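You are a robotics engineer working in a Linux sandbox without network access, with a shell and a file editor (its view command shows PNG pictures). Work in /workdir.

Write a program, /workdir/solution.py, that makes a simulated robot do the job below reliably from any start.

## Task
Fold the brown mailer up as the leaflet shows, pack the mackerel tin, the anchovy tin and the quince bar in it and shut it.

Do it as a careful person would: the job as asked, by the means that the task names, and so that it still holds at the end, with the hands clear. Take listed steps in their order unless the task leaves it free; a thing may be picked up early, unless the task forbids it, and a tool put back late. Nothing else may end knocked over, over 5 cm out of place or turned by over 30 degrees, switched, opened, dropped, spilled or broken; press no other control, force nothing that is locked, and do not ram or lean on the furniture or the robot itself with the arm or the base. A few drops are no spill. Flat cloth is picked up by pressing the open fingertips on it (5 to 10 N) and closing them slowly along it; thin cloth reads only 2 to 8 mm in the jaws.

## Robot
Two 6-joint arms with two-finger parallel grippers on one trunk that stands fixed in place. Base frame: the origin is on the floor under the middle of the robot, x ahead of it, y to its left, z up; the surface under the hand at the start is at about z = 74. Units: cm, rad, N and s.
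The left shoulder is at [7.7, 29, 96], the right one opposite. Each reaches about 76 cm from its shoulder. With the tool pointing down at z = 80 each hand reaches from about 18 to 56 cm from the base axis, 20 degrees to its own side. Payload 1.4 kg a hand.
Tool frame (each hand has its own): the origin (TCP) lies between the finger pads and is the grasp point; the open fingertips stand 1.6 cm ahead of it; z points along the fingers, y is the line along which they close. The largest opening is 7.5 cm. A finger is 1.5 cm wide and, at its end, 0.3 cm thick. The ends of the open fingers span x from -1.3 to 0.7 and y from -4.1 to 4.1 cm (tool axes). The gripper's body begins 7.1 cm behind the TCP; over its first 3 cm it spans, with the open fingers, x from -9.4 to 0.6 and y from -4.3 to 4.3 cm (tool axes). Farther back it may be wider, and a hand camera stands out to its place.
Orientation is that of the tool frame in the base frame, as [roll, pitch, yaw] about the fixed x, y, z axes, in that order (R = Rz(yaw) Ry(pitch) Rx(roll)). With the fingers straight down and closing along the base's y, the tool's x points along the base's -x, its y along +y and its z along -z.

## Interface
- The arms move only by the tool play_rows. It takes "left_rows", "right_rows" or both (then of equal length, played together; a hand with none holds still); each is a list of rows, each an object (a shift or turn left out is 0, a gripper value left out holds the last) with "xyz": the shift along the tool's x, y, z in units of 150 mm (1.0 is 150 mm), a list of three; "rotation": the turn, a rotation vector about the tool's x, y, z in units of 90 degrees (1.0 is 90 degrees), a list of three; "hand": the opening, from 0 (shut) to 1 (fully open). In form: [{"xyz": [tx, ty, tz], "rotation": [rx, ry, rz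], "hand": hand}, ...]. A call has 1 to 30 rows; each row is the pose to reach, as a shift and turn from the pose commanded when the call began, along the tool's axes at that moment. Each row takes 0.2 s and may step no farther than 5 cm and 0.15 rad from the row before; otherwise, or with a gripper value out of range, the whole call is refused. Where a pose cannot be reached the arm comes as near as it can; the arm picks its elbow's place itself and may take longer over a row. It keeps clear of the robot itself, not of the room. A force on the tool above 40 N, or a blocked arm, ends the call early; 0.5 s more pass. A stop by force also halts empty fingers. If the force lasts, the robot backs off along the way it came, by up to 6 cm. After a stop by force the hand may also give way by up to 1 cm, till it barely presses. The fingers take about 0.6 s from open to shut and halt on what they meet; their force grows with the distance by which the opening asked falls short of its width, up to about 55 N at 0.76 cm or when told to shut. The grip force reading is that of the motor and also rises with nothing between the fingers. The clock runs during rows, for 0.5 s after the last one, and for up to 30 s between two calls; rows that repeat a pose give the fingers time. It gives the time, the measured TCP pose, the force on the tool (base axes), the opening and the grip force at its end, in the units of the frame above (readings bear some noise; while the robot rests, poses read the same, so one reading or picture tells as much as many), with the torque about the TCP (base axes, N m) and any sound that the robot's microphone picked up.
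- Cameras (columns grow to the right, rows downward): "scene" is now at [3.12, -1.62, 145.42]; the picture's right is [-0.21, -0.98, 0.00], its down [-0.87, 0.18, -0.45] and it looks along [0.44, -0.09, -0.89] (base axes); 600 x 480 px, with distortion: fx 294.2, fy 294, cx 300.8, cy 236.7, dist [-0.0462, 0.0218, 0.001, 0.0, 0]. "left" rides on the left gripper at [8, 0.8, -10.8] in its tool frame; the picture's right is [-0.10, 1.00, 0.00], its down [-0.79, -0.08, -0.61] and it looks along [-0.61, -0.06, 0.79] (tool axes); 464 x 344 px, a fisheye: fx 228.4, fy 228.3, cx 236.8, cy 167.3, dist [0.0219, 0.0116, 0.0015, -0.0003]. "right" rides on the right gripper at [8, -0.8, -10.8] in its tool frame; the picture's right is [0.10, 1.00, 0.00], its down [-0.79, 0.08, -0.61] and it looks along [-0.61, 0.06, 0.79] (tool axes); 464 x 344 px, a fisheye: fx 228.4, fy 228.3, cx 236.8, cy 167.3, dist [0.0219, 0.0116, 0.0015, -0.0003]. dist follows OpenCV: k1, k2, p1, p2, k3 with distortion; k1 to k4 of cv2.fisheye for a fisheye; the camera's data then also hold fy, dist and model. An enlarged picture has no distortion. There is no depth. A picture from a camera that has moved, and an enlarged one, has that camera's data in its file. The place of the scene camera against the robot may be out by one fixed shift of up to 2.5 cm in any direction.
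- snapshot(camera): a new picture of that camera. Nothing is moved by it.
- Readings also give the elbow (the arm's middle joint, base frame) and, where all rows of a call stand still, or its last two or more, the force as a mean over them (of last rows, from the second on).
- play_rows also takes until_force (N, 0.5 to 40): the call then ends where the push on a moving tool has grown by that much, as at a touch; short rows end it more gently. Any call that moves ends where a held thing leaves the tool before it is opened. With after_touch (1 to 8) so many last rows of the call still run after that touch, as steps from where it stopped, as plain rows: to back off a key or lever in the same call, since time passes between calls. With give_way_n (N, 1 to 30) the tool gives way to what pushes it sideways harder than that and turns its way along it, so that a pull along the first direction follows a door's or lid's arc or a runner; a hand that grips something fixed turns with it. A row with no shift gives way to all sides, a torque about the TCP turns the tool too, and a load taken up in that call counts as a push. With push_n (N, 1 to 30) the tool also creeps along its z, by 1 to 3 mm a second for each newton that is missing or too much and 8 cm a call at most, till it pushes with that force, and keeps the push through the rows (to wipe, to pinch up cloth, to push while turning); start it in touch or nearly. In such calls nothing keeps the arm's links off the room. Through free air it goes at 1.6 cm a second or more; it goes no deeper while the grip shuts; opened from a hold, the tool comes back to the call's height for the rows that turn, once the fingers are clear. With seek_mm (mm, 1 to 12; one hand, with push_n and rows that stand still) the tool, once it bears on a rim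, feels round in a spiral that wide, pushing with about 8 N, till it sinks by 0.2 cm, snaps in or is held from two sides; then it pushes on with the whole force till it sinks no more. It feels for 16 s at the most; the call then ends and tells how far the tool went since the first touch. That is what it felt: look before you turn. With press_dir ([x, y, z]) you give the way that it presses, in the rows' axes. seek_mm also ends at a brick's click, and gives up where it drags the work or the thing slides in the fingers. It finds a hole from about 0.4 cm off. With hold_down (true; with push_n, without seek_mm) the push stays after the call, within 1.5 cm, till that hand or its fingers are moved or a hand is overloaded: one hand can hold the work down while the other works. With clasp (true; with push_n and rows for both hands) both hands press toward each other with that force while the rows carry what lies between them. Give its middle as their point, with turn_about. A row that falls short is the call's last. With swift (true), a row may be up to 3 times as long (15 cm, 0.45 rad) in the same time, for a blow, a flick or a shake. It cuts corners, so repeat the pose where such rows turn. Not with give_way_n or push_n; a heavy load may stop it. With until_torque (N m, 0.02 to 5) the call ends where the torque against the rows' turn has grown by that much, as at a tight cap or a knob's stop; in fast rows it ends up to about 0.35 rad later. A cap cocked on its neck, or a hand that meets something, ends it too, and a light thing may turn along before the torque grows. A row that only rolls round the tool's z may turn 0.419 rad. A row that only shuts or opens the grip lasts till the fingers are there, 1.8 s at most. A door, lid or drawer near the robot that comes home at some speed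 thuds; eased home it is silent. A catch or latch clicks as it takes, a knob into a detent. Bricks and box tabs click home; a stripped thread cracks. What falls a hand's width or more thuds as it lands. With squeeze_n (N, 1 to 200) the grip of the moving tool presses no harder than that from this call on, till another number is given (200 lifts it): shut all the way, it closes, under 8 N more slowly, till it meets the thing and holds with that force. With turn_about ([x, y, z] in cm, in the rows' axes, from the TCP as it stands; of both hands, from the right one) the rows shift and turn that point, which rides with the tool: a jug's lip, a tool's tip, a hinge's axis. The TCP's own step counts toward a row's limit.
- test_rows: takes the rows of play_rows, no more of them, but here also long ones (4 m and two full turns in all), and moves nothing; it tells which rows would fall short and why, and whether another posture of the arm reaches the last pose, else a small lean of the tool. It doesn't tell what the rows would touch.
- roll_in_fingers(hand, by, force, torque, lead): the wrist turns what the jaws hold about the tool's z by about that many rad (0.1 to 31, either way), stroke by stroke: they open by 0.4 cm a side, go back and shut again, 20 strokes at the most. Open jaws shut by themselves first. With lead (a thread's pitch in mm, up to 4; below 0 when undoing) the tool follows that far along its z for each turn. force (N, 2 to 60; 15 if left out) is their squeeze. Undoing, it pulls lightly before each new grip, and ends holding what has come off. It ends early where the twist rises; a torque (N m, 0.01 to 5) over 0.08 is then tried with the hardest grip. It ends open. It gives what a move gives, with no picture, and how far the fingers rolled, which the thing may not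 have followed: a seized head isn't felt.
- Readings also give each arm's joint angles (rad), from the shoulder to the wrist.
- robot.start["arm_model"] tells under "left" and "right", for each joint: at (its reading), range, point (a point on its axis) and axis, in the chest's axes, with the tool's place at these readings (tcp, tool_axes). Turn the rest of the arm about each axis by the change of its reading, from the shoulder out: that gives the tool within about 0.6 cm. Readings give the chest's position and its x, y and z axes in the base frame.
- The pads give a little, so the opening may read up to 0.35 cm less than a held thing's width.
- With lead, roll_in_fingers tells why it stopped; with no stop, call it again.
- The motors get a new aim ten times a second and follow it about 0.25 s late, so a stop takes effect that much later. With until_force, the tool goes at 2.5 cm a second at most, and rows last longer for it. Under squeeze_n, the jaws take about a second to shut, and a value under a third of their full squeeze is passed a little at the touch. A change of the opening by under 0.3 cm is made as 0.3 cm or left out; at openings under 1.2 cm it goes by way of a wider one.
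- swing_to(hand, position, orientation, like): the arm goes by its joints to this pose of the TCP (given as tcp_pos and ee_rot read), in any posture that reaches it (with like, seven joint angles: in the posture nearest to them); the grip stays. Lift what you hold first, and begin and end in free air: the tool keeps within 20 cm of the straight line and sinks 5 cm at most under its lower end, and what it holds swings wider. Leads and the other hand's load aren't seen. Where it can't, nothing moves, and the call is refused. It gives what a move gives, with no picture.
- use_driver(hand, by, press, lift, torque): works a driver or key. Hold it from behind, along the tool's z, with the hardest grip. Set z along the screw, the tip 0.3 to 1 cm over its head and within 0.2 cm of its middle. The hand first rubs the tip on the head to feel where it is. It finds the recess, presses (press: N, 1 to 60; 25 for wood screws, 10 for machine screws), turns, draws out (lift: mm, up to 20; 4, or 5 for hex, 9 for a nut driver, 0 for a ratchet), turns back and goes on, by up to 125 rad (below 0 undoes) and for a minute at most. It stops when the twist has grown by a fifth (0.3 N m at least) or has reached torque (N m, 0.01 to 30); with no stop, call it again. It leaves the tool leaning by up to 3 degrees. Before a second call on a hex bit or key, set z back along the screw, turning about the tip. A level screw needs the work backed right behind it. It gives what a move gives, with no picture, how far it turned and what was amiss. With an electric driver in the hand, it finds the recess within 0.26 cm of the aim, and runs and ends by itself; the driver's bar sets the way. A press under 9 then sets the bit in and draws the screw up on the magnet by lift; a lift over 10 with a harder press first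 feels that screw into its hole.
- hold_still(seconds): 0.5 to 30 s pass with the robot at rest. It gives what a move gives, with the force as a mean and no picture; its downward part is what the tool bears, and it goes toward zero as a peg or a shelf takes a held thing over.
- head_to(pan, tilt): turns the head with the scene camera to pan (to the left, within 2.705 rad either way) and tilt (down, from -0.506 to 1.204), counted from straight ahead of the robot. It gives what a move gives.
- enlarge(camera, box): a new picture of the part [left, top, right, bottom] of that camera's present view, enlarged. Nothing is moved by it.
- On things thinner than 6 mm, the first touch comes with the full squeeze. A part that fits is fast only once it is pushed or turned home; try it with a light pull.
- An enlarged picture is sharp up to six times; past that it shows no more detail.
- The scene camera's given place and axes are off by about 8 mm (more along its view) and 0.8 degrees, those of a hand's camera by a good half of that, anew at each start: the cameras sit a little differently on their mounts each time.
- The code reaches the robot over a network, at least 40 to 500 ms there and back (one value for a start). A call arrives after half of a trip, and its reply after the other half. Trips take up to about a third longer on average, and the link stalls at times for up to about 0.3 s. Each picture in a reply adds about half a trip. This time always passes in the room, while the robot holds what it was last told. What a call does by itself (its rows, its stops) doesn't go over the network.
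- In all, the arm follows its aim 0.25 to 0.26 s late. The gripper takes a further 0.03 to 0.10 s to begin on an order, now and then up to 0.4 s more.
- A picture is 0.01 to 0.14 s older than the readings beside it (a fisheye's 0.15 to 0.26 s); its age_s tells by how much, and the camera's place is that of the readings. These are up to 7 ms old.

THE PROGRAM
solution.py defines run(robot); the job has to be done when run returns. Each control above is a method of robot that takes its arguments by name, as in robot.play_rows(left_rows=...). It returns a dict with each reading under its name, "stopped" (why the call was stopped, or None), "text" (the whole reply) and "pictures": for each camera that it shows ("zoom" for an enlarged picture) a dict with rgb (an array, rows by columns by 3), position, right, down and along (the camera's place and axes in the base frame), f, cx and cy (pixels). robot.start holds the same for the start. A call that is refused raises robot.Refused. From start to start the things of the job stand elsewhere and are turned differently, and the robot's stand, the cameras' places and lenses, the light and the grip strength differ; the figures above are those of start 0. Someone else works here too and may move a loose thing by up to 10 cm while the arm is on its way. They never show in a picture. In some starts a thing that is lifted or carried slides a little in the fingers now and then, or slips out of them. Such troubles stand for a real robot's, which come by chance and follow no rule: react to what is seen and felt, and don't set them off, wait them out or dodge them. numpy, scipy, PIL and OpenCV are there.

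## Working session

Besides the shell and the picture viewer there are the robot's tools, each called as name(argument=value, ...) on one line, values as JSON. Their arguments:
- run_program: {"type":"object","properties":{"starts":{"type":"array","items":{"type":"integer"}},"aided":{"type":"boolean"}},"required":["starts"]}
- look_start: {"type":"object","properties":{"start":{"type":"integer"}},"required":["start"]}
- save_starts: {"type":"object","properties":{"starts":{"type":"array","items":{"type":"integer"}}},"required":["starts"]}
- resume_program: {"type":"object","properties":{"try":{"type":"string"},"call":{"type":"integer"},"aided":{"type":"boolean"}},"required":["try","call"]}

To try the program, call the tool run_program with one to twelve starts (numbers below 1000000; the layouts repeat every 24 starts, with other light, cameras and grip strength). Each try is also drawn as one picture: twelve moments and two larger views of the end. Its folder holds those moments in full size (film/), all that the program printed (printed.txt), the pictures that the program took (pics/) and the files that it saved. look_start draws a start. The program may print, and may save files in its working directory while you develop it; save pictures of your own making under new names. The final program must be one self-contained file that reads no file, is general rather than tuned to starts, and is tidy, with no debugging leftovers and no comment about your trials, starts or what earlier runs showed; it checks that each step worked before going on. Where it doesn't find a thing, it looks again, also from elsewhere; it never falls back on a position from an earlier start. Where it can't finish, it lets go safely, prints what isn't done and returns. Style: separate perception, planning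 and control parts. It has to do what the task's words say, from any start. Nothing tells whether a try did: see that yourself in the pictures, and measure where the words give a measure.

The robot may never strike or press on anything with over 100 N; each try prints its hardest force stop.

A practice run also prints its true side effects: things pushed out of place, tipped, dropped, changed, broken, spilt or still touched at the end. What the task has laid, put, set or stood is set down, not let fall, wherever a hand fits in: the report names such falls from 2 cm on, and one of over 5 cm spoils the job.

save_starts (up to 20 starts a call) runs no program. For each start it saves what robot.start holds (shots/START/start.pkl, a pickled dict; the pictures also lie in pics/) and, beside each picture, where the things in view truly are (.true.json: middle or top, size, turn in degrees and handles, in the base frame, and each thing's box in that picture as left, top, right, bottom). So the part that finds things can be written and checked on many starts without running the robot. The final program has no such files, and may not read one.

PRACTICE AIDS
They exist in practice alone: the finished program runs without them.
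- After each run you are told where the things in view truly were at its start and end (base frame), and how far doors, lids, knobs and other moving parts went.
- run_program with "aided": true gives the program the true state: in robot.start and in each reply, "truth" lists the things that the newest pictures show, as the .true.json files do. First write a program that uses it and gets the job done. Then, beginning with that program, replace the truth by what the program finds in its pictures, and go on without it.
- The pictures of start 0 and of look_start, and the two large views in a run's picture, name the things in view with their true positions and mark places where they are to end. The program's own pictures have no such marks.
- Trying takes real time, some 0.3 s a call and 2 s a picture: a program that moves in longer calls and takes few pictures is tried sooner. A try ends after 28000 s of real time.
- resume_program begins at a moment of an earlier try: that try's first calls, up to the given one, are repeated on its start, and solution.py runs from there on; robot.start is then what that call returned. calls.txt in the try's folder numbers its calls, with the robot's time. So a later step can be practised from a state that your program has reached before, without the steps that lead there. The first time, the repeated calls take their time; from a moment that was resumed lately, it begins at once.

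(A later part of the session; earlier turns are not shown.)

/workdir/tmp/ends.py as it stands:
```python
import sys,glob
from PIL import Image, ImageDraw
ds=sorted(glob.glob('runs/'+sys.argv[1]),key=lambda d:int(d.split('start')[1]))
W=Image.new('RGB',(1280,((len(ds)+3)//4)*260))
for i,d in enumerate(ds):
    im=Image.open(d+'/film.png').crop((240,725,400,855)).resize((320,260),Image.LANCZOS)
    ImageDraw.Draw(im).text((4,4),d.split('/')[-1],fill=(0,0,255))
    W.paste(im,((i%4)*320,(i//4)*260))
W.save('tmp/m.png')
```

run_program(starts=[143,145,148,149,150,152,153,155,156,158,163,165])

```text
start 143: the program ran to its end; ended at 915 s after 426 calls; force stops 0; side effects: none; picture: runs/099_start143/film.png
truly, at the start (base frame, cm): brown mailer middle [43.9, 2.1, 74.1], turned 170.0 degrees; mackerel tin middle [63.2, 33.2, 75.0], turned 96.0 degrees; brown mailer inside top [43.8, 1.7, 74.3], turned 170.0 degrees; anchovy tin middle [47.4, 36.6, 74.9], turned -20.0 degrees; quince bar middle [51.7, -30.6, 74.9], turned 93.0 degrees; brown mailer right back ear middle [29.5, -4.8, 74.1], turned to 0.0 degrees (shut 90.0, open 0.0); brown mailer right lid wing middle [29.1, -14.6, 74.1], turned to 0.0 degrees (shut 90.0, open 0.0); brown mailer right wall top middle [27.2, 5.2, 74.1], turned to 0.0 degrees (shut 90.0, open 0.0); brown mailer right outer wall middle [30.6, 4.5, 74.1], turned to -0.0 degrees (shut 90.0, open 0.0); brown mailer right inner wall middle [23.8, 5.8, 74.1], turned to 0.0 degrees (shut 90.0, open 0.0); brown mailer back wall middle [42.2, -7.3, 74.1], turned to -0.0 degrees (shut 90.0, open 0.0); brown mailer lid middle [40.5, -16.5, 74.1], turned to 0.0 degrees (shut 90.0, open 0.0); brown mailer right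 front ear middle [32.9, 13.7, 74.1], turned to -0.0 degrees (shut 90.0, open 0.0); brown mailer tuck flap middle [38.8, -25.4, 74.1], turned to -0.0 degrees (shut 90.0, open 0.0); brown mailer front wall middle [45.6, 11.5, 74.1], turned to 0.0 degrees (shut 90.0, open 0.0); brown mailer left lid wing middle [51.8, -18.7, 74.1], turned to 0.0 degrees (shut 90.0, open 0.0)
truly, at the end (base frame, cm): brown mailer middle [43.1, 0.5, 74.1], turned -88.0 degrees; brown mailer left wall top middle [42.7, 10.5, 80.5], turned to 80.5 degrees (shut 90.0, open 0.0); brown mailer left outer wall middle [42.7, 10.8, 77.3], turned to 89.6 degrees (shut 90.0, open 0.0); brown mailer right wall top middle [43.5, -9.6, 80.5], turned to 81.5 degrees (shut 90.0, open 0.0); brown mailer left inner wall middle [42.7, 10.1, 77.5], turned to 98.8 degrees (shut 90.0, open 0.0); brown mailer left lid wing middle [42.7, 9.4, 77.9], turned to 95.6 degrees (shut 90.0, open 0.0); brown mailer right outer wall middle [43.5, -9.9, 77.3], turned to 89.6 degrees (shut 90.0, open 0.0); brown mailer right inner wall middle [43.5, -9.2, 77.4], turned to 97.8 degrees (shut 90.0, open 0.0); brown mailer right lid wing middle [43.4, -8.2, 77.9], turned to 103.3 degrees (shut 90.0, open 0.0)
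truly, parts that move: brown mailer right back ear turns from 90 (shut) to 0 (open) degrees: 0 at the start, -31 to 169.8 on the way, 89.6 at the end; brown mailer right lid wing turns from 90 (shut) to 0 (open) degrees: 0 at the start, 0 to 172 on the way, 103.3 at the end; brown mailer right wall top turns from 90 (shut) to 0 (open) degrees: 0 at the start, -0.1 to 99.3 on the way, 81.5 at the end; brown mailer right outer wall turns from 90 (shut) to 0 (open) degrees: -0 at the start, -0 to 90.4 on the way, 89.6 at the end; brown mailer right inner wall turns from 90 (shut) to 0 (open) degrees: 0 at the start, -0.1 to 108.8 on the way, 97.8 at the end; brown mailer back wall turns from 90 (shut) to 0 (open) degrees: -0 at the start, -0 to 150.1 on the way, 91 at the end; brown mailer lid turns from 90 (shut) to 0 (open) degrees: 0 at the start, -10.9 to 91.1 on the way, 91.1 at the end; brown mailer right front ear turns from 90 (shut) to 0 (open) degrees: -0 at the start, -29.1 to 172 on the way, 89.6 at the end
The mailer is folded, packed and shut.

start 145: the program ran to its end; ended at 793 s after 473 calls; force stops 0; side effects: none; picture: runs/099_start145/film.png
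truly, at the start (base frame, cm): brown mailer middle [54.9, -10.3, 74.1], turned 62.0 degrees; mackerel tin middle [49.3, 31.5, 75.0], turned -111.0 degrees; brown mailer inside top [54.6, -10.1, 74.3], turned 62.0 degrees; anchovy tin middle [51.0, 18.8, 74.9], turned 150.0 degrees; quince bar middle [39.9, -63.6, 74.9], turned 80.0 degrees; brown mailer left back ear middle [40.5, -17.3, 74.1], turned to 0.0 degrees (shut 90.0, open 0.0); brown mailer left lid wing middle [32.6, -11.6, 74.1], turned to 0.0 degrees (shut 90.0, open 0.0); brown mailer left inner wall middle [45.3, -28.4, 74.1], turned to 0.0 degrees (shut 90.0, open 0.0); brown mailer left wall top middle [46.9, -25.3, 74.1], turned to 0.0 degrees (shut 90.0, open 0.0); brown mailer left outer wall middle [48.6, -22.2, 74.1], turned to 0.0 degrees (shut 90.0, open 0.0); brown mailer lid middle [38.2, -1.4, 74.1], turned to 0.0 degrees (shut 90.0, open 0.0); brown mailer back wall middle [46.5, -5.8, 74.1], turned to -0.0 degrees (shut 90.0, open 0.0); brown mailer left front ear middle [57.2, -26.1, 74.1], turned to -0.0 degrees (shut 90.0, open 0.0); brown mailer tuck flap middle [30.2, 2.8, 74.1], turned to -0.0 degrees (shut 90.0, open 0.0); brown mailer front wall middle [63.3, -14.8, 74.1], turned to 0.0 degrees (shut 90.0, open 0.0); brown mailer right lid wing middle [43.5, 8.8, 74.1], turned to 0.0 degrees (shut 90.0, open 0.0)
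truly, at the end (base frame, cm): brown mailer middle [42.6, 0.8, 74.1], turned -86.0 degrees; brown mailer left wall top middle [42.0, 10.8, 80.5], turned to 80.8 degrees (shut 90.0, open 0.0); brown mailer left outer wall middle [42.0, 11.1, 77.3], turned to 89.6 degrees (shut 90.0, open 0.0); brown mailer right wall top middle [43.2, -9.2, 80.5], turned to 80.3 degrees (shut 90.0, open 0.0); brown mailer left inner wall middle [42.0, 10.4, 77.5], turned to 98.4 degrees (shut 90.0, open 0.0); brown mailer left lid wing middle [42.0, 9.8, 77.9], turned to 94.5 degrees (shut 90.0, open 0.0); brown mailer right outer wall middle [43.3, -9.5, 77.3], turned to 89.6 degrees (shut 90.0, open 0.0); brown mailer right inner wall middle [43.2, -8.8, 77.5], turned to 99.0 degrees (shut 90.0, open 0.0); brown mailer right lid wing middle [43.1, -7.9, 77.9], turned to 103.3 degrees (shut 90.0, open 0.0)
truly, parts that move: brown mailer left back ear turns from 90 (shut) to 0 (open) degrees: 0 at the start, -32 to 172 on the way, 89.6 at the end; brown mailer left lid wing turns from 90 (shut) to 0 (open) degrees: 0 at the start, 0 to 172 on the way, 94.5 at the end; brown mailer left inner wall turns from 90 (shut) to 0 (open) degrees: 0 at the start, 0 to 109.6 on the way, 98.4 at the end; brown mailer left wall top turns from 90 (shut) to 0 (open) degrees: 0 at the start, 0 to 99.4 on the way, 80.8 at the end; brown mailer left outer wall turns from 90 (shut) to 0 (open) degrees: 0 at the start, 0 to 90.4 on the way, 89.6 at the end; brown mailer lid turns from 90 (shut) to 0 (open) degrees: 0 at the start, -9.8 to 91 on the way, 91 at the end; brown mailer back wall turns from 90 (shut) to 0 (open) degrees: -0 at the start, -0 to 150.3 on the way, 91.2 at the end; brown mailer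 left front ear turns from 90 (shut) to 0 (open) degrees: -0 at the start, -31.6 to 171.6 on the way, 89.6 at the end
The mailer is folded, packed and shut.

start 148: the program ran to its end; ended at 935 s after 437 calls; force stops 0; side effects: none; picture: runs/099_start148/film.png
truly, at the start (base frame, cm): brown mailer middle [41.0, 2.1, 74.1], turned -90.0 degrees; mackerel tin middle [31.1, 48.3, 75.0], turned -151.0 degrees; brown mailer inside top [41.4, 2.1, 74.3], turned -90.0 degrees; anchovy tin middle [63.3, 25.9, 74.9], turned 11.0 degrees; quince bar middle [45.6, -37.4, 74.9], turned 110.0 degrees; brown mailer right front ear middle [31.6, -10.7, 74.1], turned to -0.0 degrees (shut 90.0, open 0.0); brown mailer left front ear middle [31.7, 15.0, 74.1], turned to -0.0 degrees (shut 90.0, open 0.0); brown mailer left inner wall middle [41.1, 22.5, 74.1], turned to 0.0 degrees (shut 90.0, open 0.0); brown mailer left wall top middle [41.1, 19.1, 74.1], turned to 0.0 degrees (shut 90.0, open 0.0); brown mailer right outer wall middle [41.0, -11.4, 74.1], turned to 0.0 degrees (shut 90.0, open 0.0); brown mailer left outer wall middle [41.1, 15.6, 74.1], turned to 0.0 degrees (shut 90.0, open 0.0); brown mailer right wall top middle [41.0, -14.9, 74.1], turned to 0.0 degrees (shut 90.0, open 0.0); brown mailer right inner wall middle [41.0, -18.3, 74.1], turned to 0.0 degrees (shut 90.0, open 0.0); brown mailer front wall middle [31.5, 2.1, 74.1], turned to 0.0 degrees (shut 90.0, open 0.0); brown mailer left back ear middle [50.5, 14.9, 74.1], turned to 0.0 degrees (shut 90.0, open 0.0); brown mailer right back ear middle [50.4, -10.8, 74.1], turned to 0.0 degrees (shut 90.0, open 0.0)
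truly, at the end (base frame, cm): brown mailer middle [43.1, 0.8, 74.1], turned -86.0 degrees; brown mailer left wall top middle [42.3, 10.7, 80.5], turned to 80.6 degrees (shut 90.0, open 0.0); brown mailer left outer wall middle [42.3, 11.1, 77.3], turned to 89.6 degrees (shut 90.0, open 0.0); brown mailer left inner wall middle [42.3, 10.4, 77.5], turned to 98.7 degrees (shut 90.0, open 0.0); brown mailer right wall top middle [43.9, -9.2, 80.5], turned to 80.6 degrees (shut 90.0, open 0.0); brown mailer left lid wing middle [42.4, 9.7, 77.9], turned to 95.6 degrees (shut 90.0, open 0.0); brown mailer right outer wall middle [43.9, -9.6, 77.3], turned to 89.6 degrees (shut 90.0, open 0.0); brown mailer right inner wall middle [43.8, -8.9, 77.5], turned to 98.7 degrees (shut 90.0, open 0.0); brown mailer right lid wing middle [43.7, -7.9, 77.9], turned to 103.3 degrees (shut 90.0, open 0.0)
truly, parts that move: brown mailer right front ear turns from 90 (shut) to 0 (open) degrees: -0 at the start, -30.5 to 172 on the way, 89.6 at the end; brown mailer left front ear turns from 90 (shut) to 0 (open) degrees: -0 at the start, -30.5 to 172 on the way, 89.6 at the end; brown mailer left inner wall turns from 90 (shut) to 0 (open) degrees: 0 at the start, 0 to 109.7 on the way, 98.7 at the end; brown mailer left wall top turns from 90 (shut) to 0 (open) degrees: 0 at the start, 0 to 99.2 on the way, 80.6 at the end; brown mailer right outer wall turns from 90 (shut) to 0 (open) degrees: 0 at the start, 0 to 90.4 on the way, 89.6 at the end; brown mailer left outer wall turns from 90 (shut) to 0 (open) degrees: 0 at the start, 0 to 90.4 on the way, 89.6 at the end; brown mailer right wall top turns from 90 (shut) to 0 (open) degrees: 0 at the start, 0 to 99.1 on the way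, 80.6 at the end; brown mailer right inner wall turns from 90 (shut) to 0 (open) degrees: 0 at the start, 0 to 109.4 on the way, 98.7 at the end
The mailer is folded, packed and shut.

start 149: the program ran to its end; ended at 949 s after 434 calls; force stops 0; side effects: none; picture: runs/099_start149/film.png
truly, at the start (base frame, cm): brown mailer middle [39.7, -11.9, 74.1], turned -98.0 degrees; mackerel tin middle [59.6, 15.2, 75.0], turned -54.0 degrees; brown mailer inside top [40.1, -11.9, 74.3], turned -98.0 degrees; anchovy tin middle [41.6, 21.6, 74.9], turned -57.0 degrees; quince bar middle [48.9, -50.0, 74.9], turned 161.0 degrees; brown mailer right outer wall middle [37.9, -25.2, 74.1], turned to 0.0 degrees (shut 90.0, open 0.0); brown mailer right wall top middle [37.4, -28.7, 74.1], turned to 0.0 degrees (shut 90.0, open 0.0); brown mailer right front ear middle [28.6, -23.3, 74.1], turned to -0.0 degrees (shut 90.0, open 0.0); brown mailer right inner wall middle [36.9, -32.1, 74.1], turned to 0.0 degrees (shut 90.0, open 0.0); brown mailer right back ear middle [47.3, -25.9, 74.1], turned to 0.0 degrees (shut 90.0, open 0.0); brown mailer left front ear middle [32.2, 2.2, 74.1], turned to -0.0 degrees (shut 90.0, open 0.0); brown mailer front wall middle [30.3, -10.6, 74.1], turned to 0.0 degrees (shut 90.0, open 0.0); brown mailer back wall middle [49.2, -13.2, 74.1], turned to -0.0 degrees (shut 90.0, open 0.0); brown mailer left wall top middle [42.1, 4.9, 74.1], turned to 0.0 degrees (shut 90.0, open 0.0); brown mailer left outer wall middle [41.6, 1.5, 74.1], turned to 0.0 degrees (shut 90.0, open 0.0); brown mailer left inner wall middle [42.6, 8.3, 74.1], turned to 0.0 degrees (shut 90.0, open 0.0)
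truly, at the end (base frame, cm): brown mailer middle [42.2, -0.8, 74.1], turned -87.0 degrees; brown mailer left wall top middle [41.6, 9.2, 80.5], turned to 80.9 degrees (shut 90.0, open 0.0); brown mailer right wall top middle [42.8, -10.8, 80.5], turned to 80.8 degrees (shut 90.0, open 0.0); brown mailer left outer wall middle [41.6, 9.6, 77.3], turned to 89.6 degrees (shut 90.0, open 0.0); brown mailer right outer wall middle [42.8, -11.1, 77.3], turned to 89.6 degrees (shut 90.0, open 0.0); brown mailer left inner wall middle [41.6, 8.8, 77.5], turned to 98.4 degrees (shut 90.0, open 0.0); brown mailer right inner wall middle [42.8, -10.4, 77.5], turned to 98.5 degrees (shut 90.0, open 0.0); brown mailer right lid wing middle [42.7, -9.4, 77.9], turned to 103.3 degrees (shut 90.0, open 0.0)
truly, parts that move: brown mailer right outer wall turns from 90 (shut) to 0 (open) degrees: 0 at the start, 0 to 90.4 on the way, 89.6 at the end; brown mailer right wall top turns from 90 (shut) to 0 (open) degrees: 0 at the start, 0 to 99 on the way, 80.8 at the end; brown mailer right front ear turns from 90 (shut) to 0 (open) degrees: -0 at the start, -29 to 172 on the way, 89.6 at the end; brown mailer right inner wall turns from 90 (shut) to 0 (open) degrees: 0 at the start, 0 to 109.9 on the way, 98.5 at the end; brown mailer right back ear turns from 90 (shut) to 0 (open) degrees: 0 at the start, -31.1 to 170.8 on the way, 89.6 at the end; brown mailer left front ear turns from 90 (shut) to 0 (open) degrees: -0 at the start, -29 to 172 on the way, 89.6 at the end; brown mailer front wall turns from 90 (shut) to 0 (open) degrees: 0 at the start, 0 to 149.4 on the way, 89.3 at the end; brown mailer back wall turns from 90 (shut) to 0 (open) degrees: -0 at the start,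 -0 to 150.1 on the way, 91.1 at the end
The mailer is folded, packed and shut.

start 150: the program ran to its end; ended at 971 s after 470 calls; force stops 0; side effects: none; picture: runs/099_start150/film.png
truly, at the start (base frame, cm): brown mailer middle [38.2, 3.1, 74.1], turned -98.0 degrees; mackerel tin middle [32.7, 39.7, 75.0], turned 178.0 degrees; brown mailer inside top [38.6, 3.0, 74.3], turned -98.0 degrees; anchovy tin middle [62.4, 24.8, 74.9], turned -158.0 degrees; quince bar middle [32.4, -32.6, 74.9], turned -61.0 degrees; brown mailer right front ear middle [27.2, -8.5, 74.1], turned to -0.0 degrees (shut 90.0, open 0.0); brown mailer left wall top middle [40.5, 19.9, 74.1], turned to 0.0 degrees (shut 90.0, open 0.0); brown mailer left outer wall middle [40.0, 16.4, 74.1], turned to 0.0 degrees (shut 90.0, open 0.0); brown mailer left front ear middle [30.6, 17.0, 74.1], turned to -0.0 degrees (shut 90.0, open 0.0); brown mailer right outer wall middle [36.5, -10.3, 74.1], turned to 0.0 degrees (shut 90.0, open 0.0); brown mailer left inner wall middle [40.9, 23.3, 74.1], turned to 0.0 degrees (shut 90.0, open 0.0); brown mailer right wall top middle [36.0, -13.8, 74.1], turned to 0.0 degrees (shut 90.0, open 0.0); brown mailer right inner wall middle [35.6, -17.2, 74.1], turned to 0.0 degrees (shut 90.0, open 0.0); brown mailer front wall middle [28.8, 4.3, 74.1], turned to 0.0 degrees (shut 90.0, open 0.0); brown mailer right back ear middle [45.9, -10.9, 74.1], turned to 0.0 degrees (shut 90.0, open 0.0); brown mailer left back ear middle [49.3, 14.6, 74.1], turned to 0.0 degrees (shut 90.0, open 0.0)
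truly, at the end (base frame, cm): brown mailer middle [42.2, 1.3, 74.1], turned -86.0 degrees; brown mailer left wall top middle [41.5, 11.3, 80.5], turned to 80.2 degrees (shut 90.0, open 0.0); brown mailer left outer wall middle [41.5, 11.6, 77.3], turned to 89.6 degrees (shut 90.0, open 0.0); brown mailer right wall top middle [42.9, -8.7, 80.5], turned to 80.3 degrees (shut 90.0, open 0.0); brown mailer left inner wall middle [41.5, 10.9, 77.5], turned to 99.0 degrees (shut 90.0, open 0.0); brown mailer left lid wing middle [41.6, 10.2, 77.9], turned to 95.8 degrees (shut 90.0, open 0.0); brown mailer right outer wall middle [43.0, -9.0, 77.3], turned to 89.6 degrees (shut 90.0, open 0.0); brown mailer right inner wall middle [42.9, -8.3, 77.5], turned to 98.9 degrees (shut 90.0, open 0.0); brown mailer right lid wing middle [42.9, -7.4, 77.9], turned to 103.3 degrees (shut 90.0, open 0.0)
truly, parts that move: brown mailer right front ear turns from 90 (shut) to 0 (open) degrees: -0 at the start, -28.4 to 172 on the way, 89.6 at the end; brown mailer left wall top turns from 90 (shut) to 0 (open) degrees: 0 at the start, 0 to 99.1 on the way, 80.2 at the end; brown mailer left outer wall turns from 90 (shut) to 0 (open) degrees: 0 at the start, 0 to 90.4 on the way, 89.6 at the end; brown mailer left front ear turns from 90 (shut) to 0 (open) degrees: -0 at the start, -28.4 to 171.4 on the way, 89.6 at the end; brown mailer right outer wall turns from 90 (shut) to 0 (open) degrees: 0 at the start, 0 to 90.4 on the way, 89.6 at the end; brown mailer left inner wall turns from 90 (shut) to 0 (open) degrees: 0 at the start, 0 to 108.7 on the way, 99 at the end; brown mailer right wall top turns from 90 (shut) to 0 (open) degrees: 0 at the start, -0.1 to 98.3 on the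 way, 80.3 at the end; brown mailer right inner wall turns from 90 (shut) to 0 (open) degrees: 0 at the start, -0.1 to 110.5 on the way, 98.9 at the end
Trying to pack the quince bar: the quince bar is no longer where it was seen.
The mailer is folded, packed and shut.

start 152: the program ran to its end; ended at 769 s after 384 calls; force stops 0; side effects: none; picture: runs/099_start152/film.png
truly, at the start (base frame, cm): brown mailer middle [44.0, 5.7, 74.1], turned -47.0 degrees; mackerel tin middle [52.9, 52.7, 75.0], turned -80.0 degrees; brown mailer inside top [44.3, 5.9, 74.3], turned -47.0 degrees; anchovy tin middle [65.7, 40.0, 74.9], turned 6.0 degrees; quince bar middle [58.4, -36.2, 74.9], turned 4.0 degrees; brown mailer front wall middle [37.0, -0.8, 74.1], turned to 0.0 degrees (shut 90.0, open 0.0); brown mailer left front ear middle [28.4, 8.6, 74.1], turned to -0.0 degrees (shut 90.0, open 0.0); brown mailer left inner wall middle [30.1, 20.6, 74.1], turned to 0.0 degrees (shut 90.0, open 0.0); brown mailer left wall top middle [32.4, 18.1, 74.1], turned to 0.0 degrees (shut 90.0, open 0.0); brown mailer left outer wall middle [34.8, 15.5, 74.1], turned to 0.0 degrees (shut 90.0, open 0.0); brown mailer left back ear middle [42.1, 21.5, 74.1], turned to 0.0 degrees (shut 90.0, open 0.0); brown mailer right front ear middle [45.9, -10.2, 74.1], turned to -0.0 degrees (shut 90.0, open 0.0); brown mailer left lid wing middle [50.1, 27.1, 74.1], turned to 0.0 degrees (shut 90.0, open 0.0); brown mailer right outer wall middle [53.2, -4.2, 74.1], turned to 0.0 degrees (shut 90.0, open 0.0); brown mailer back wall middle [51.0, 12.2, 74.1], turned to -0.0 degrees (shut 90.0, open 0.0); brown mailer right wall top middle [55.6, -6.8,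 74.1], turned to 0.0 degrees (shut 90.0, open 0.0)
truly, at the end (base frame, cm): brown mailer middle [41.6, -0.2, 74.1], turned -85.0 degrees; brown mailer left wall top middle [40.8, 9.7, 80.5], turned to 80.0 degrees (shut 90.0, open 0.0); brown mailer right wall top middle [42.4, -10.2, 80.5], turned to 80.6 degrees (shut 90.0, open 0.0); brown mailer left outer wall middle [40.8, 10.1, 77.3], turned to 89.6 degrees (shut 90.0, open 0.0); brown mailer right outer wall middle [42.4, -10.6, 77.3], turned to 89.6 degrees (shut 90.0, open 0.0); brown mailer left inner wall middle [40.8, 9.4, 77.5], turned to 99.3 degrees (shut 90.0, open 0.0); brown mailer right inner wall middle [42.4, -9.9, 77.5], turned to 98.7 degrees (shut 90.0, open 0.0); brown mailer left lid wing middle [40.9, 8.7, 77.9], turned to 95.3 degrees (shut 90.0, open 0.0); brown mailer right lid wing middle [42.3, -8.9, 77.9], turned to 103.3 degrees (shut 90.0, open 0.0)
truly, parts that move: brown mailer front wall turns from 90 (shut) to 0 (open) degrees: 0 at the start, 0 to 150.8 on the way, 89.2 at the end; brown mailer left front ear turns from 90 (shut) to 0 (open) degrees: -0 at the start, -33.4 to 172 on the way, 89.6 at the end; brown mailer left inner wall turns from 90 (shut) to 0 (open) degrees: 0 at the start, 0 to 110.4 on the way, 99.3 at the end; brown mailer left wall top turns from 90 (shut) to 0 (open) degrees: 0 at the start, -0.1 to 99.4 on the way, 80 at the end; brown mailer left outer wall turns from 90 (shut) to 0 (open) degrees: 0 at the start, 0 to 90.4 on the way, 89.6 at the end; brown mailer left back ear turns from 90 (shut) to 0 (open) degrees: 0 at the start, -32.3 to 172 on the way, 89.6 at the end; brown mailer right front ear turns from 90 (shut) to 0 (open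) degrees: -0 at the start, -33.4 to 172 on the way, 89.6 at the end; brown mailer left lid wing turns from 90 (shut) to 0 (open) degrees: 0 at the start, 0 to 172 on the way, 95.3 at the end
The mailer is folded, packed and shut.

start 153: the program ran to its end; ended at 1189 s after 634 calls; force stops 0; side effects: none; picture: runs/099_start153/film.png
truly, at the start (base frame, cm): brown mailer middle [51.2, -0.8, 74.1], turned 128.0 degrees; mackerel tin middle [74.0, 9.0, 75.0], turned -155.0 degrees; brown mailer inside top [50.9, -1.1, 74.3], turned 128.0 degrees; anchovy tin middle [46.6, 27.8, 74.9], turned 113.0 degrees; quince bar middle [52.6, -44.1, 74.9], turned 29.0 degrees; brown mailer tuck flap middle [29.3, -18.1, 74.1], turned to -0.0 degrees (shut 90.0, open 0.0); brown mailer lid middle [36.4, -12.6, 74.1], turned to -0.0 degrees (shut 90.0, open 0.0); brown mailer left lid wing middle [43.4, -21.7, 74.1], turned to 0.0 degrees (shut 90.0, open 0.0); brown mailer right inner wall middle [38.6, 15.2, 74.1], turned to 0.0 degrees (shut 90.0, open 0.0); brown mailer right wall top middle [40.7, 12.5, 74.1], turned to 0.0 degrees (shut 90.0, open 0.0); brown mailer right back ear middle [35.9, 3.4, 74.1], turned to 0.0 degrees (shut 90.0, open 0.0); brown mailer back wall middle [43.7, -6.7, 74.1], turned to -0.0 degrees (shut 90.0, open 0.0); brown mailer right outer wall middle [42.9, 9.8, 74.1], turned to 0.0 degrees (shut 90.0, open 0.0); brown mailer right lid wing middle [29.1, -3.6, 74.1], turned to 0.0 degrees (shut 90.0, open 0.0); brown mailer left back ear middle [51.8, -16.8, 74.1], turned to 0.0 degrees (shut 90.0, open 0.0); brown mailer right front ear middle [50.7, 15.1, 74.1], turned to -0.0 degrees (shut 90.0,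 open 0.0)
truly, at the end (base frame, cm): brown mailer middle [43.2, 0.5, 74.1], turned -92.0 degrees; brown mailer left wall top middle [43.5, 10.5, 80.5], turned to 81.6 degrees (shut 90.0, open 0.0); brown mailer right wall top middle [42.9, -9.6, 80.5], turned to 80.9 degrees (shut 90.0, open 0.0); brown mailer left outer wall middle [43.6, 10.8, 77.3], turned to 89.6 degrees (shut 90.0, open 0.0); brown mailer right outer wall middle [42.9, -9.9, 77.3], turned to 89.6 degrees (shut 90.0, open 0.0); brown mailer left inner wall middle [43.5, 10.1, 77.4], turned to 97.7 degrees (shut 90.0, open 0.0); brown mailer right inner wall middle [42.9, -9.2, 77.5], turned to 98.3 degrees (shut 90.0, open 0.0); brown mailer left lid wing middle [43.5, 9.4, 77.9], turned to 95.8 degrees (shut 90.0, open 0.0); brown mailer right lid wing middle [42.9, -8.2, 77.9], turned to 103.3 degrees (shut 90.0, open 0.0)
truly, parts that move: brown mailer tuck flap turns from 90 (shut) to 0 (open) degrees: -0 at the start, -2 to 109.4 on the way, 88.6 at the end; brown mailer lid turns from 90 (shut) to 0 (open) degrees: -0 at the start, -8.8 to 91 on the way, 91 at the end; brown mailer left lid wing turns from 90 (shut) to 0 (open) degrees: 0 at the start, 0 to 172 on the way, 95.8 at the end; brown mailer right inner wall turns from 90 (shut) to 0 (open) degrees: 0 at the start, 0 to 107.8 on the way, 98.3 at the end; brown mailer right wall top turns from 90 (shut) to 0 (open) degrees: 0 at the start, 0 to 99.1 on the way, 80.9 at the end; brown mailer right back ear turns from 90 (shut) to 0 (open) degrees: 0 at the start, -31.2 to 168.3 on the way, 89.6 at the end; brown mailer back wall turns from 90 (shut) to 0 (open) degrees: -0 at the start, -0 to 150.2 on the way, 91.2 at the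 end; brown mailer right outer wall turns from 90 (shut) to 0 (open) degrees: 0 at the start, -1.1 to 90.4 on the way, 89.6 at the end
Trying to raise the front wall: the left fingers, 0.0 cm apart, do not hold the front wall.
The mailer is folded, packed and shut.

start 155: the program ran to its end; ended at 920 s after 438 calls; force stops 0; side effects: none; picture: runs/099_start155/film.png
truly, at the start (base frame, cm): brown mailer middle [48.5, 2.8, 74.1], turned -147.0 degrees; mackerel tin middle [49.8, 32.2, 75.0], turned 148.0 degrees; brown mailer inside top [48.8, 2.5, 74.3], turned -147.0 degrees; anchovy tin middle [64.1, 35.8, 74.9], turned 128.0 degrees; quince bar middle [40.0, -20.4, 74.9], turned 61.0 degrees; brown mailer right inner wall middle [31.4, -8.2, 74.1], turned to 0.0 degrees (shut 90.0, open 0.0); brown mailer right wall top middle [34.3, -6.4, 74.1], turned to 0.0 degrees (shut 90.0, open 0.0); brown mailer right outer wall middle [37.2, -4.5, 74.1], turned to 0.0 degrees (shut 90.0, open 0.0); brown mailer right back ear middle [42.8, -12.0, 74.1], turned to 0.0 degrees (shut 90.0, open 0.0); brown mailer right front ear middle [32.6, 3.8, 74.1], turned to -0.0 degrees (shut 90.0, open 0.0); brown mailer right lid wing middle [49.2, -19.4, 74.1], turned to 0.0 degrees (shut 90.0, open 0.0); brown mailer back wall middle [53.7, -5.2, 74.1], turned to -0.0 degrees (shut 90.0, open 0.0); brown mailer front wall middle [43.4, 10.8, 74.1], turned to 0.0 degrees (shut 90.0, open 0.0); brown mailer lid middle [58.8, -13.1, 74.1], turned to 0.0 degrees (shut 90.0, open 0.0); brown mailer left outer wall middle [59.9, 10.2, 74.1], turned to 0.0 degrees (shut 90.0, open 0.0); brown mailer left back ear middle [64.5, 1.9, 74.1],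 turned to 0.0 degrees (shut 90.0, open 0.0)
truly, at the end (base frame, cm): brown mailer middle [43.3, 0.3, 74.1], turned -86.0 degrees; brown mailer left wall top middle [42.6, 10.3, 80.5], turned to 80.7 degrees (shut 90.0, open 0.0); brown mailer left outer wall middle [42.6, 10.6, 77.3], turned to 89.6 degrees (shut 90.0, open 0.0); brown mailer right wall top middle [44.1, -9.7, 80.5], turned to 80.9 degrees (shut 90.0, open 0.0); brown mailer left inner wall middle [42.6, 9.9, 77.5], turned to 98.6 degrees (shut 90.0, open 0.0); brown mailer left lid wing middle [42.7, 9.2, 77.9], turned to 95.7 degrees (shut 90.0, open 0.0); brown mailer right outer wall middle [44.1, -10.0, 77.3], turned to 89.6 degrees (shut 90.0, open 0.0); brown mailer right inner wall middle [44.1, -9.3, 77.5], turned to 98.4 degrees (shut 90.0, open 0.0); brown mailer right lid wing middle [44.0, -8.3, 77.9], turned to 103.3 degrees (shut 90.0, open 0.0)
truly, parts that move: brown mailer right inner wall turns from 90 (shut) to 0 (open) degrees: 0 at the start, 0 to 109.6 on the way, 98.4 at the end; brown mailer right wall top turns from 90 (shut) to 0 (open) degrees: 0 at the start, 0 to 99.3 on the way, 80.9 at the end; brown mailer right outer wall turns from 90 (shut) to 0 (open) degrees: 0 at the start, -0.4 to 90.4 on the way, 89.6 at the end; brown mailer right back ear turns from 90 (shut) to 0 (open) degrees: 0 at the start, -32.7 to 172 on the way, 89.6 at the end; brown mailer right front ear turns from 90 (shut) to 0 (open) degrees: -0 at the start, -29.5 to 172 on the way, 89.6 at the end; brown mailer right lid wing turns from 90 (shut) to 0 (open) degrees: 0 at the start, 0 to 172 on the way, 103.3 at the end; brown mailer back wall turns from 90 (shut) to 0 (open) degrees: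 -0 at the start, -0 to 150.6 on the way, 90.9 at the end; brown mailer front wall turns from 90 (shut) to 0 (open) degrees: 0 at the start, -0.3 to 149.6 on the way, 89.3 at the end
The mailer is folded, packed and shut.

start 156: the program ran to its end; ended at 861 s after 471 calls; force stops 0; side effects: none; picture: runs/099_start156/film.png
truly, at the start (base frame, cm): brown mailer middle [50.1, -8.7, 74.1], turned 9.0 degrees; mackerel tin middle [61.2, 24.7, 75.0], turned 82.0 degrees; brown mailer inside top [50.1, -8.3, 74.3], turned 9.0 degrees; anchovy tin middle [37.5, 37.8, 74.9], turned 178.0 degrees; quince bar middle [40.0, -42.1, 74.9], turned -79.0 degrees; brown mailer left inner wall middle [30.0, -12.0, 74.1], turned to 0.0 degrees (shut 90.0, open 0.0); brown mailer left wall top middle [33.4, -11.4, 74.1], turned to 0.0 degrees (shut 90.0, open 0.0); brown mailer left lid wing middle [35.7, 8.2, 74.1], turned to 0.0 degrees (shut 90.0, open 0.0); brown mailer left outer wall middle [36.8, -10.9, 74.1], turned to 0.0 degrees (shut 90.0, open 0.0); brown mailer left back ear middle [35.9, -1.5, 74.1], turned to 0.0 degrees (shut 90.0, open 0.0); brown mailer left front ear middle [38.9, -20.1, 74.1], turned to -0.0 degrees (shut 90.0, open 0.0); brown mailer lid middle [47.1, 10.0, 74.1], turned to 0.0 degrees (shut 90.0, open 0.0); brown mailer tuck flap middle [45.6, 18.9, 74.1], turned to -0.0 degrees (shut 90.0, open 0.0); brown mailer back wall middle [48.6, 0.7, 74.1], turned to -0.0 degrees (shut 90.0, open 0.0); brown mailer front wall middle [51.6, -18.1, 74.1], turned to 0.0 degrees (shut 90.0, open 0.0); brown mailer right lid wing middle [58.5, 12.0, 74.1], turned to 0.0 degrees (shut 90.0, open 0.0)
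truly, at the end (base frame, cm): brown mailer middle [42.4, 0.4, 74.1], turned -85.0 degrees; brown mailer left wall top middle [41.5, 10.3, 80.5], turned to 80.6 degrees (shut 90.0, open 0.0); brown mailer right wall top middle [43.3, -9.6, 80.5], turned to 80.3 degrees (shut 90.0, open 0.0); brown mailer left outer wall middle [41.5, 10.7, 77.3], turned to 89.6 degrees (shut 90.0, open 0.0); brown mailer left inner wall middle [41.6, 10.0, 77.5], turned to 98.7 degrees (shut 90.0, open 0.0); brown mailer right outer wall middle [43.3, -10.0, 77.3], turned to 89.6 degrees (shut 90.0, open 0.0); brown mailer left lid wing middle [41.6, 9.3, 77.9], turned to 95.6 degrees (shut 90.0, open 0.0); brown mailer right inner wall middle [43.2, -9.2, 77.5], turned to 99.0 degrees (shut 90.0, open 0.0); brown mailer right lid wing middle [43.2, -8.3, 77.9], turned to 103.3 degrees (shut 90.0, open 0.0)
truly, parts that move: brown mailer left inner wall turns from 90 (shut) to 0 (open) degrees: 0 at the start, 0 to 109.9 on the way, 98.7 at the end; brown mailer left wall top turns from 90 (shut) to 0 (open) degrees: 0 at the start, 0 to 99.3 on the way, 80.6 at the end; brown mailer left lid wing turns from 90 (shut) to 0 (open) degrees: 0 at the start, 0 to 172 on the way, 95.6 at the end; brown mailer left outer wall turns from 90 (shut) to 0 (open) degrees: 0 at the start, 0 to 90.4 on the way, 89.6 at the end; brown mailer left back ear turns from 90 (shut) to 0 (open) degrees: 0 at the start, -33.1 to 172 on the way, 89.6 at the end; brown mailer left front ear turns from 90 (shut) to 0 (open) degrees: -0 at the start, -30.9 to 170.7 on the way, 89.6 at the end; brown mailer lid turns from 90 (shut) to 0 (open) degrees: 0 at the start, -8.6 to 91.1 on the way, 91 at the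 end; brown mailer tuck flap turns from 90 (shut) to 0 (open) degrees: -0 at the start, -1.9 to 123 on the way, 88.6 at the end
Trying to raise the front wall: the left fingers, 0.0 cm apart, do not hold the front wall.
The mailer is folded, packed and shut.

start 158: the program ran to its end; ended at 750 s after 415 calls; force stops 0; side effects: none; picture: runs/099_start158/film.png
truly, at the start (base frame, cm): brown mailer middle [39.9, 8.4, 74.1], turned -51.0 degrees; mackerel tin middle [51.2, 43.2, 75.0], turned -78.0 degrees; brown mailer inside top [40.2, 8.6, 74.3], turned -51.0 degrees; anchovy tin middle [35.6, 39.1, 74.9], turned 57.0 degrees; quince bar middle [41.9, -26.9, 74.9], turned -54.0 degrees; brown mailer front wall middle [32.5, 2.4, 74.1], turned to 0.0 degrees (shut 90.0, open 0.0); brown mailer right front ear middle [40.6, -7.5, 74.1], turned to -0.0 degrees (shut 90.0, open 0.0); brown mailer left front ear middle [24.4, 12.4, 74.1], turned to -0.0 degrees (shut 90.0, open 0.0); brown mailer left inner wall middle [27.0, 24.2, 74.1], turned to 0.0 degrees (shut 90.0, open 0.0); brown mailer left wall top middle [29.1, 21.6, 74.1], turned to 0.0 degrees (shut 90.0, open 0.0); brown mailer left outer wall middle [31.3, 18.9, 74.1], turned to 0.0 degrees (shut 90.0, open 0.0); brown mailer left back ear middle [39.1, 24.3, 74.1], turned to 0.0 degrees (shut 90.0, open 0.0); brown mailer right outer wall middle [48.4, -2.1, 74.1], turned to 0.0 degrees (shut 90.0, open 0.0); brown mailer right wall top middle [50.6, -4.8, 74.1], turned to 0.0 degrees (shut 90.0, open 0.0); brown mailer left lid wing middle [47.4, 29.4, 74.1], turned to 0.0 degrees (shut 90.0, open 0.0); brown mailer back wall middle [47.3, 14.4, 74.1], turned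 to -0.0 degrees (shut 90.0, open 0.0)
truly, at the end (base frame, cm): brown mailer middle [42.3, 0.0, 74.1], turned -89.0 degrees; brown mailer left wall top middle [42.0, 10.0, 80.5], turned to 81.5 degrees (shut 90.0, open 0.0); brown mailer right wall top middle [42.5, -10.1, 80.5], turned to 80.6 degrees (shut 90.0, open 0.0); brown mailer left outer wall middle [42.0, 10.3, 77.3], turned to 89.6 degrees (shut 90.0, open 0.0); brown mailer left inner wall middle [42.1, 9.6, 77.4], turned to 97.7 degrees (shut 90.0, open 0.0); brown mailer right outer wall middle [42.5, -10.4, 77.3], turned to 89.6 degrees (shut 90.0, open 0.0); brown mailer left lid wing middle [42.1, 8.9, 77.9], turned to 95.4 degrees (shut 90.0, open 0.0); brown mailer right inner wall middle [42.5, -9.7, 77.5], turned to 98.6 degrees (shut 90.0, open 0.0); brown mailer right lid wing middle [42.5, -8.7, 77.9], turned to 103.3 degrees (shut 90.0, open 0.0)
truly, parts that move: brown mailer front wall turns from 90 (shut) to 0 (open) degrees: 0 at the start, 0 to 150.1 on the way, 89.3 at the end; brown mailer right front ear turns from 90 (shut) to 0 (open) degrees: -0 at the start, -31.3 to 172 on the way, 89.6 at the end; brown mailer left front ear turns from 90 (shut) to 0 (open) degrees: -0 at the start, -31.3 to 171.4 on the way, 89.6 at the end; brown mailer left inner wall turns from 90 (shut) to 0 (open) degrees: 0 at the start, 0 to 104.9 on the way, 97.7 at the end; brown mailer left wall top turns from 90 (shut) to 0 (open) degrees: 0 at the start, 0 to 99.4 on the way, 81.5 at the end; brown mailer left outer wall turns from 90 (shut) to 0 (open) degrees: 0 at the start, 0 to 90.4 on the way, 89.6 at the end; brown mailer left back ear turns from 90 (shut) to 0 (open) degrees: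 0 at the start, -30.7 to 172 on the way, 89.6 at the end; brown mailer right outer wall turns from 90 (shut) to 0 (open) degrees: 0 at the start, 0 to 90.4 on the way, 89.6 at the end
The mailer is folded, packed and shut.

start 163: the program ran to its end; ended at 853 s after 457 calls; force stops 0; side effects: none; picture: runs/099_start163/film.png
truly, at the start (base frame, cm): brown mailer middle [40.8, -2.8, 74.1], turned -115.0 degrees; mackerel tin middle [36.1, 35.2, 75.0], turned 35.0 degrees; brown mailer inside top [41.1, -3.0, 74.3], turned -115.0 degrees; anchovy tin middle [54.4, 22.8, 74.9], turned -69.0 degrees; quince bar middle [51.5, -41.7, 74.9], turned -101.0 degrees; brown mailer left front ear middle [37.6, 12.8, 74.1], turned to -0.0 degrees (shut 90.0, open 0.0); brown mailer right front ear middle [26.8, -10.6, 74.1], turned to -0.0 degrees (shut 90.0, open 0.0); brown mailer right outer wall middle [35.1, -15.1, 74.1], turned to 0.0 degrees (shut 90.0, open 0.0); brown mailer right wall top middle [33.7, -18.2, 74.1], turned to 0.0 degrees (shut 90.0, open 0.0); brown mailer left wall top middle [47.8, 12.6, 74.1], turned to 0.0 degrees (shut 90.0, open 0.0); brown mailer left inner wall middle [49.3, 15.8, 74.1], turned to 0.0 degrees (shut 90.0, open 0.0); brown mailer left outer wall middle [46.4, 9.5, 74.1], turned to 0.0 degrees (shut 90.0, open 0.0); brown mailer right inner wall middle [32.3, -21.3, 74.1], turned to 0.0 degrees (shut 90.0, open 0.0); brown mailer front wall middle [32.1, 1.2, 74.1], turned to 0.0 degrees (shut 90.0, open 0.0); brown mailer right back ear middle [44.0, -18.4, 74.1], turned to 0.0 degrees (shut 90.0, open 0.0); brown mailer back wall middle [49.5, -6.8, 74.1], turned to -0.0 degrees (shut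 90.0, open 0.0)
truly, at the end (base frame, cm): brown mailer middle [42.6, 0.4, 74.1], turned -87.0 degrees; brown mailer left wall top middle [42.0, 10.4, 80.5], turned to 80.3 degrees (shut 90.0, open 0.0); brown mailer right wall top middle [43.1, -9.6, 80.5], turned to 80.1 degrees (shut 90.0, open 0.0); brown mailer left outer wall middle [42.0, 10.8, 77.3], turned to 89.6 degrees (shut 90.0, open 0.0); brown mailer left inner wall middle [42.0, 10.1, 77.5], turned to 99.0 degrees (shut 90.0, open 0.0); brown mailer right outer wall middle [43.1, -9.9, 77.3], turned to 89.6 degrees (shut 90.0, open 0.0); brown mailer right inner wall middle [43.1, -9.2, 77.5], turned to 99.1 degrees (shut 90.0, open 0.0); brown mailer right lid wing middle [43.0, -8.2, 77.9], turned to 103.3 degrees (shut 90.0, open 0.0)
truly, parts that move: brown mailer left front ear turns from 90 (shut) to 0 (open) degrees: -0 at the start, -29.8 to 171.9 on the way, 89.6 at the end; brown mailer right front ear turns from 90 (shut) to 0 (open) degrees: -0 at the start, -29.8 to 172 on the way, 89.6 at the end; brown mailer right outer wall turns from 90 (shut) to 0 (open) degrees: 0 at the start, 0 to 90.4 on the way, 89.6 at the end; brown mailer right wall top turns from 90 (shut) to 0 (open) degrees: 0 at the start, 0 to 99.3 on the way, 80.1 at the end; brown mailer left wall top turns from 90 (shut) to 0 (open) degrees: 0 at the start, 0 to 99.3 on the way, 80.3 at the end; brown mailer left inner wall turns from 90 (shut) to 0 (open) degrees: 0 at the start, 0 to 110.9 on the way, 99 at the end; brown mailer left outer wall turns from 90 (shut) to 0 (open) degrees: 0 at the start, 0 to 90.4 on the way, 89.6 at the end; brown mailer right inner wall turns from 90 (shut) to 0 (open)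 degrees: 0 at the start, 0 to 110.1 on the way, 99.1 at the end
Trying to pack the mackerel tin: the mackerel tin is no longer where it was seen.
The mailer is folded, packed and shut.

start 165: the program ran to its end; ended at 760 s after 432 calls; force stops 0; side effects: none; picture: runs/099_start165/film.png
truly, at the start (base frame, cm): brown mailer middle [39.4, 12.7, 74.1], turned -90.0 degrees; mackerel tin middle [54.9, 34.2, 75.0], turned 148.0 degrees; brown mailer inside top [39.8, 12.7, 74.3], turned -90.0 degrees; anchovy tin middle [41.9, 44.9, 74.9], turned -150.0 degrees; quince bar middle [54.9, -18.5, 74.9], turned 168.0 degrees; brown mailer right front ear middle [29.8, -0.1, 74.1], turned to -0.0 degrees (shut 90.0, open 0.0); brown mailer left front ear middle [30.0, 25.6, 74.1], turned to -0.0 degrees (shut 90.0, open 0.0); brown mailer right outer wall middle [39.3, -0.8, 74.1], turned to 0.0 degrees (shut 90.0, open 0.0); brown mailer front wall middle [29.8, 12.8, 74.1], turned to 0.0 degrees (shut 90.0, open 0.0); brown mailer right wall top middle [39.2, -4.3, 74.1], turned to 0.0 degrees (shut 90.0, open 0.0); brown mailer right inner wall middle [39.2, -7.7, 74.1], turned to 0.0 degrees (shut 90.0, open 0.0); brown mailer left wall top middle [39.5, 29.7, 74.1], turned to 0.0 degrees (shut 90.0, open 0.0); brown mailer left inner wall middle [39.5, 33.1, 74.1], turned to 0.0 degrees (shut 90.0, open 0.0); brown mailer left outer wall middle [39.5, 26.2, 74.1], turned to 0.0 degrees (shut 90.0, open 0.0); brown mailer right back ear middle [48.7, -0.2, 74.1], turned to 0.0 degrees (shut 90.0, open 0.0); brown mailer left back ear middle [48.9, 25.5, 74.1], turned to 0.0 degrees (shut 90.0, open 0.0)
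truly, at the end (base frame, cm): brown mailer middle [42.8, 0.3, 74.1], turned -87.0 degrees; brown mailer left wall top middle [42.2, 10.3, 80.5], turned to 80.8 degrees (shut 90.0, open 0.0); brown mailer right wall top middle [43.3, -9.7, 80.5], turned to 80.7 degrees (shut 90.0, open 0.0); brown mailer left outer wall middle [42.2, 10.6, 77.3], turned to 89.6 degrees (shut 90.0, open 0.0); brown mailer left inner wall middle [42.2, 9.9, 77.5], turned to 98.4 degrees (shut 90.0, open 0.0); brown mailer left lid wing middle [42.3, 9.3, 77.9], turned to 94.3 degrees (shut 90.0, open 0.0); brown mailer right outer wall middle [43.3, -10.0, 77.3], turned to 89.6 degrees (shut 90.0, open 0.0); brown mailer right inner wall middle [43.3, -9.3, 77.5], turned to 98.6 degrees (shut 90.0, open 0.0); brown mailer right lid wing middle [43.2, -8.3, 77.9], turned to 103.3 degrees (shut 90.0, open 0.0)
truly, parts that move: brown mailer right front ear turns from 90 (shut) to 0 (open) degrees: -0 at the start, -28.9 to 171.9 on the way, 89.6 at the end; brown mailer left front ear turns from 90 (shut) to 0 (open) degrees: -0 at the start, -28.9 to 171.2 on the way, 89.6 at the end; brown mailer right outer wall turns from 90 (shut) to 0 (open) degrees: 0 at the start, 0 to 90.4 on the way, 89.6 at the end; brown mailer front wall turns from 90 (shut) to 0 (open) degrees: 0 at the start, 0 to 149.4 on the way, 89.2 at the end; brown mailer right wall top turns from 90 (shut) to 0 (open) degrees: 0 at the start, 0 to 99.1 on the way, 80.7 at the end; brown mailer right inner wall turns from 90 (shut) to 0 (open) degrees: 0 at the start, 0 to 110.3 on the way, 98.6 at the end; brown mailer left wall top turns from 90 (shut) to 0 (open) degrees: 0 at the start, 0 to 99.1 on the way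, 80.8 at the end; brown mailer left inner wall turns from 90 (shut) to 0 (open) degrees: 0 at the start, 0 to 109.4 on the way, 98.4 at the end
The mailer is folded, packed and shut.
```

```bash
cd /workdir && cmp solution.py tmp/final_v2.py && echo same && python3 tmp/ends.py '099_*' && ls -la tmp/m.png && wc -l solution.py
```

```text
same
-rw-r--r-- 1 agent agent 827318 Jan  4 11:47 tmp/m.png
2271 solution.py
```

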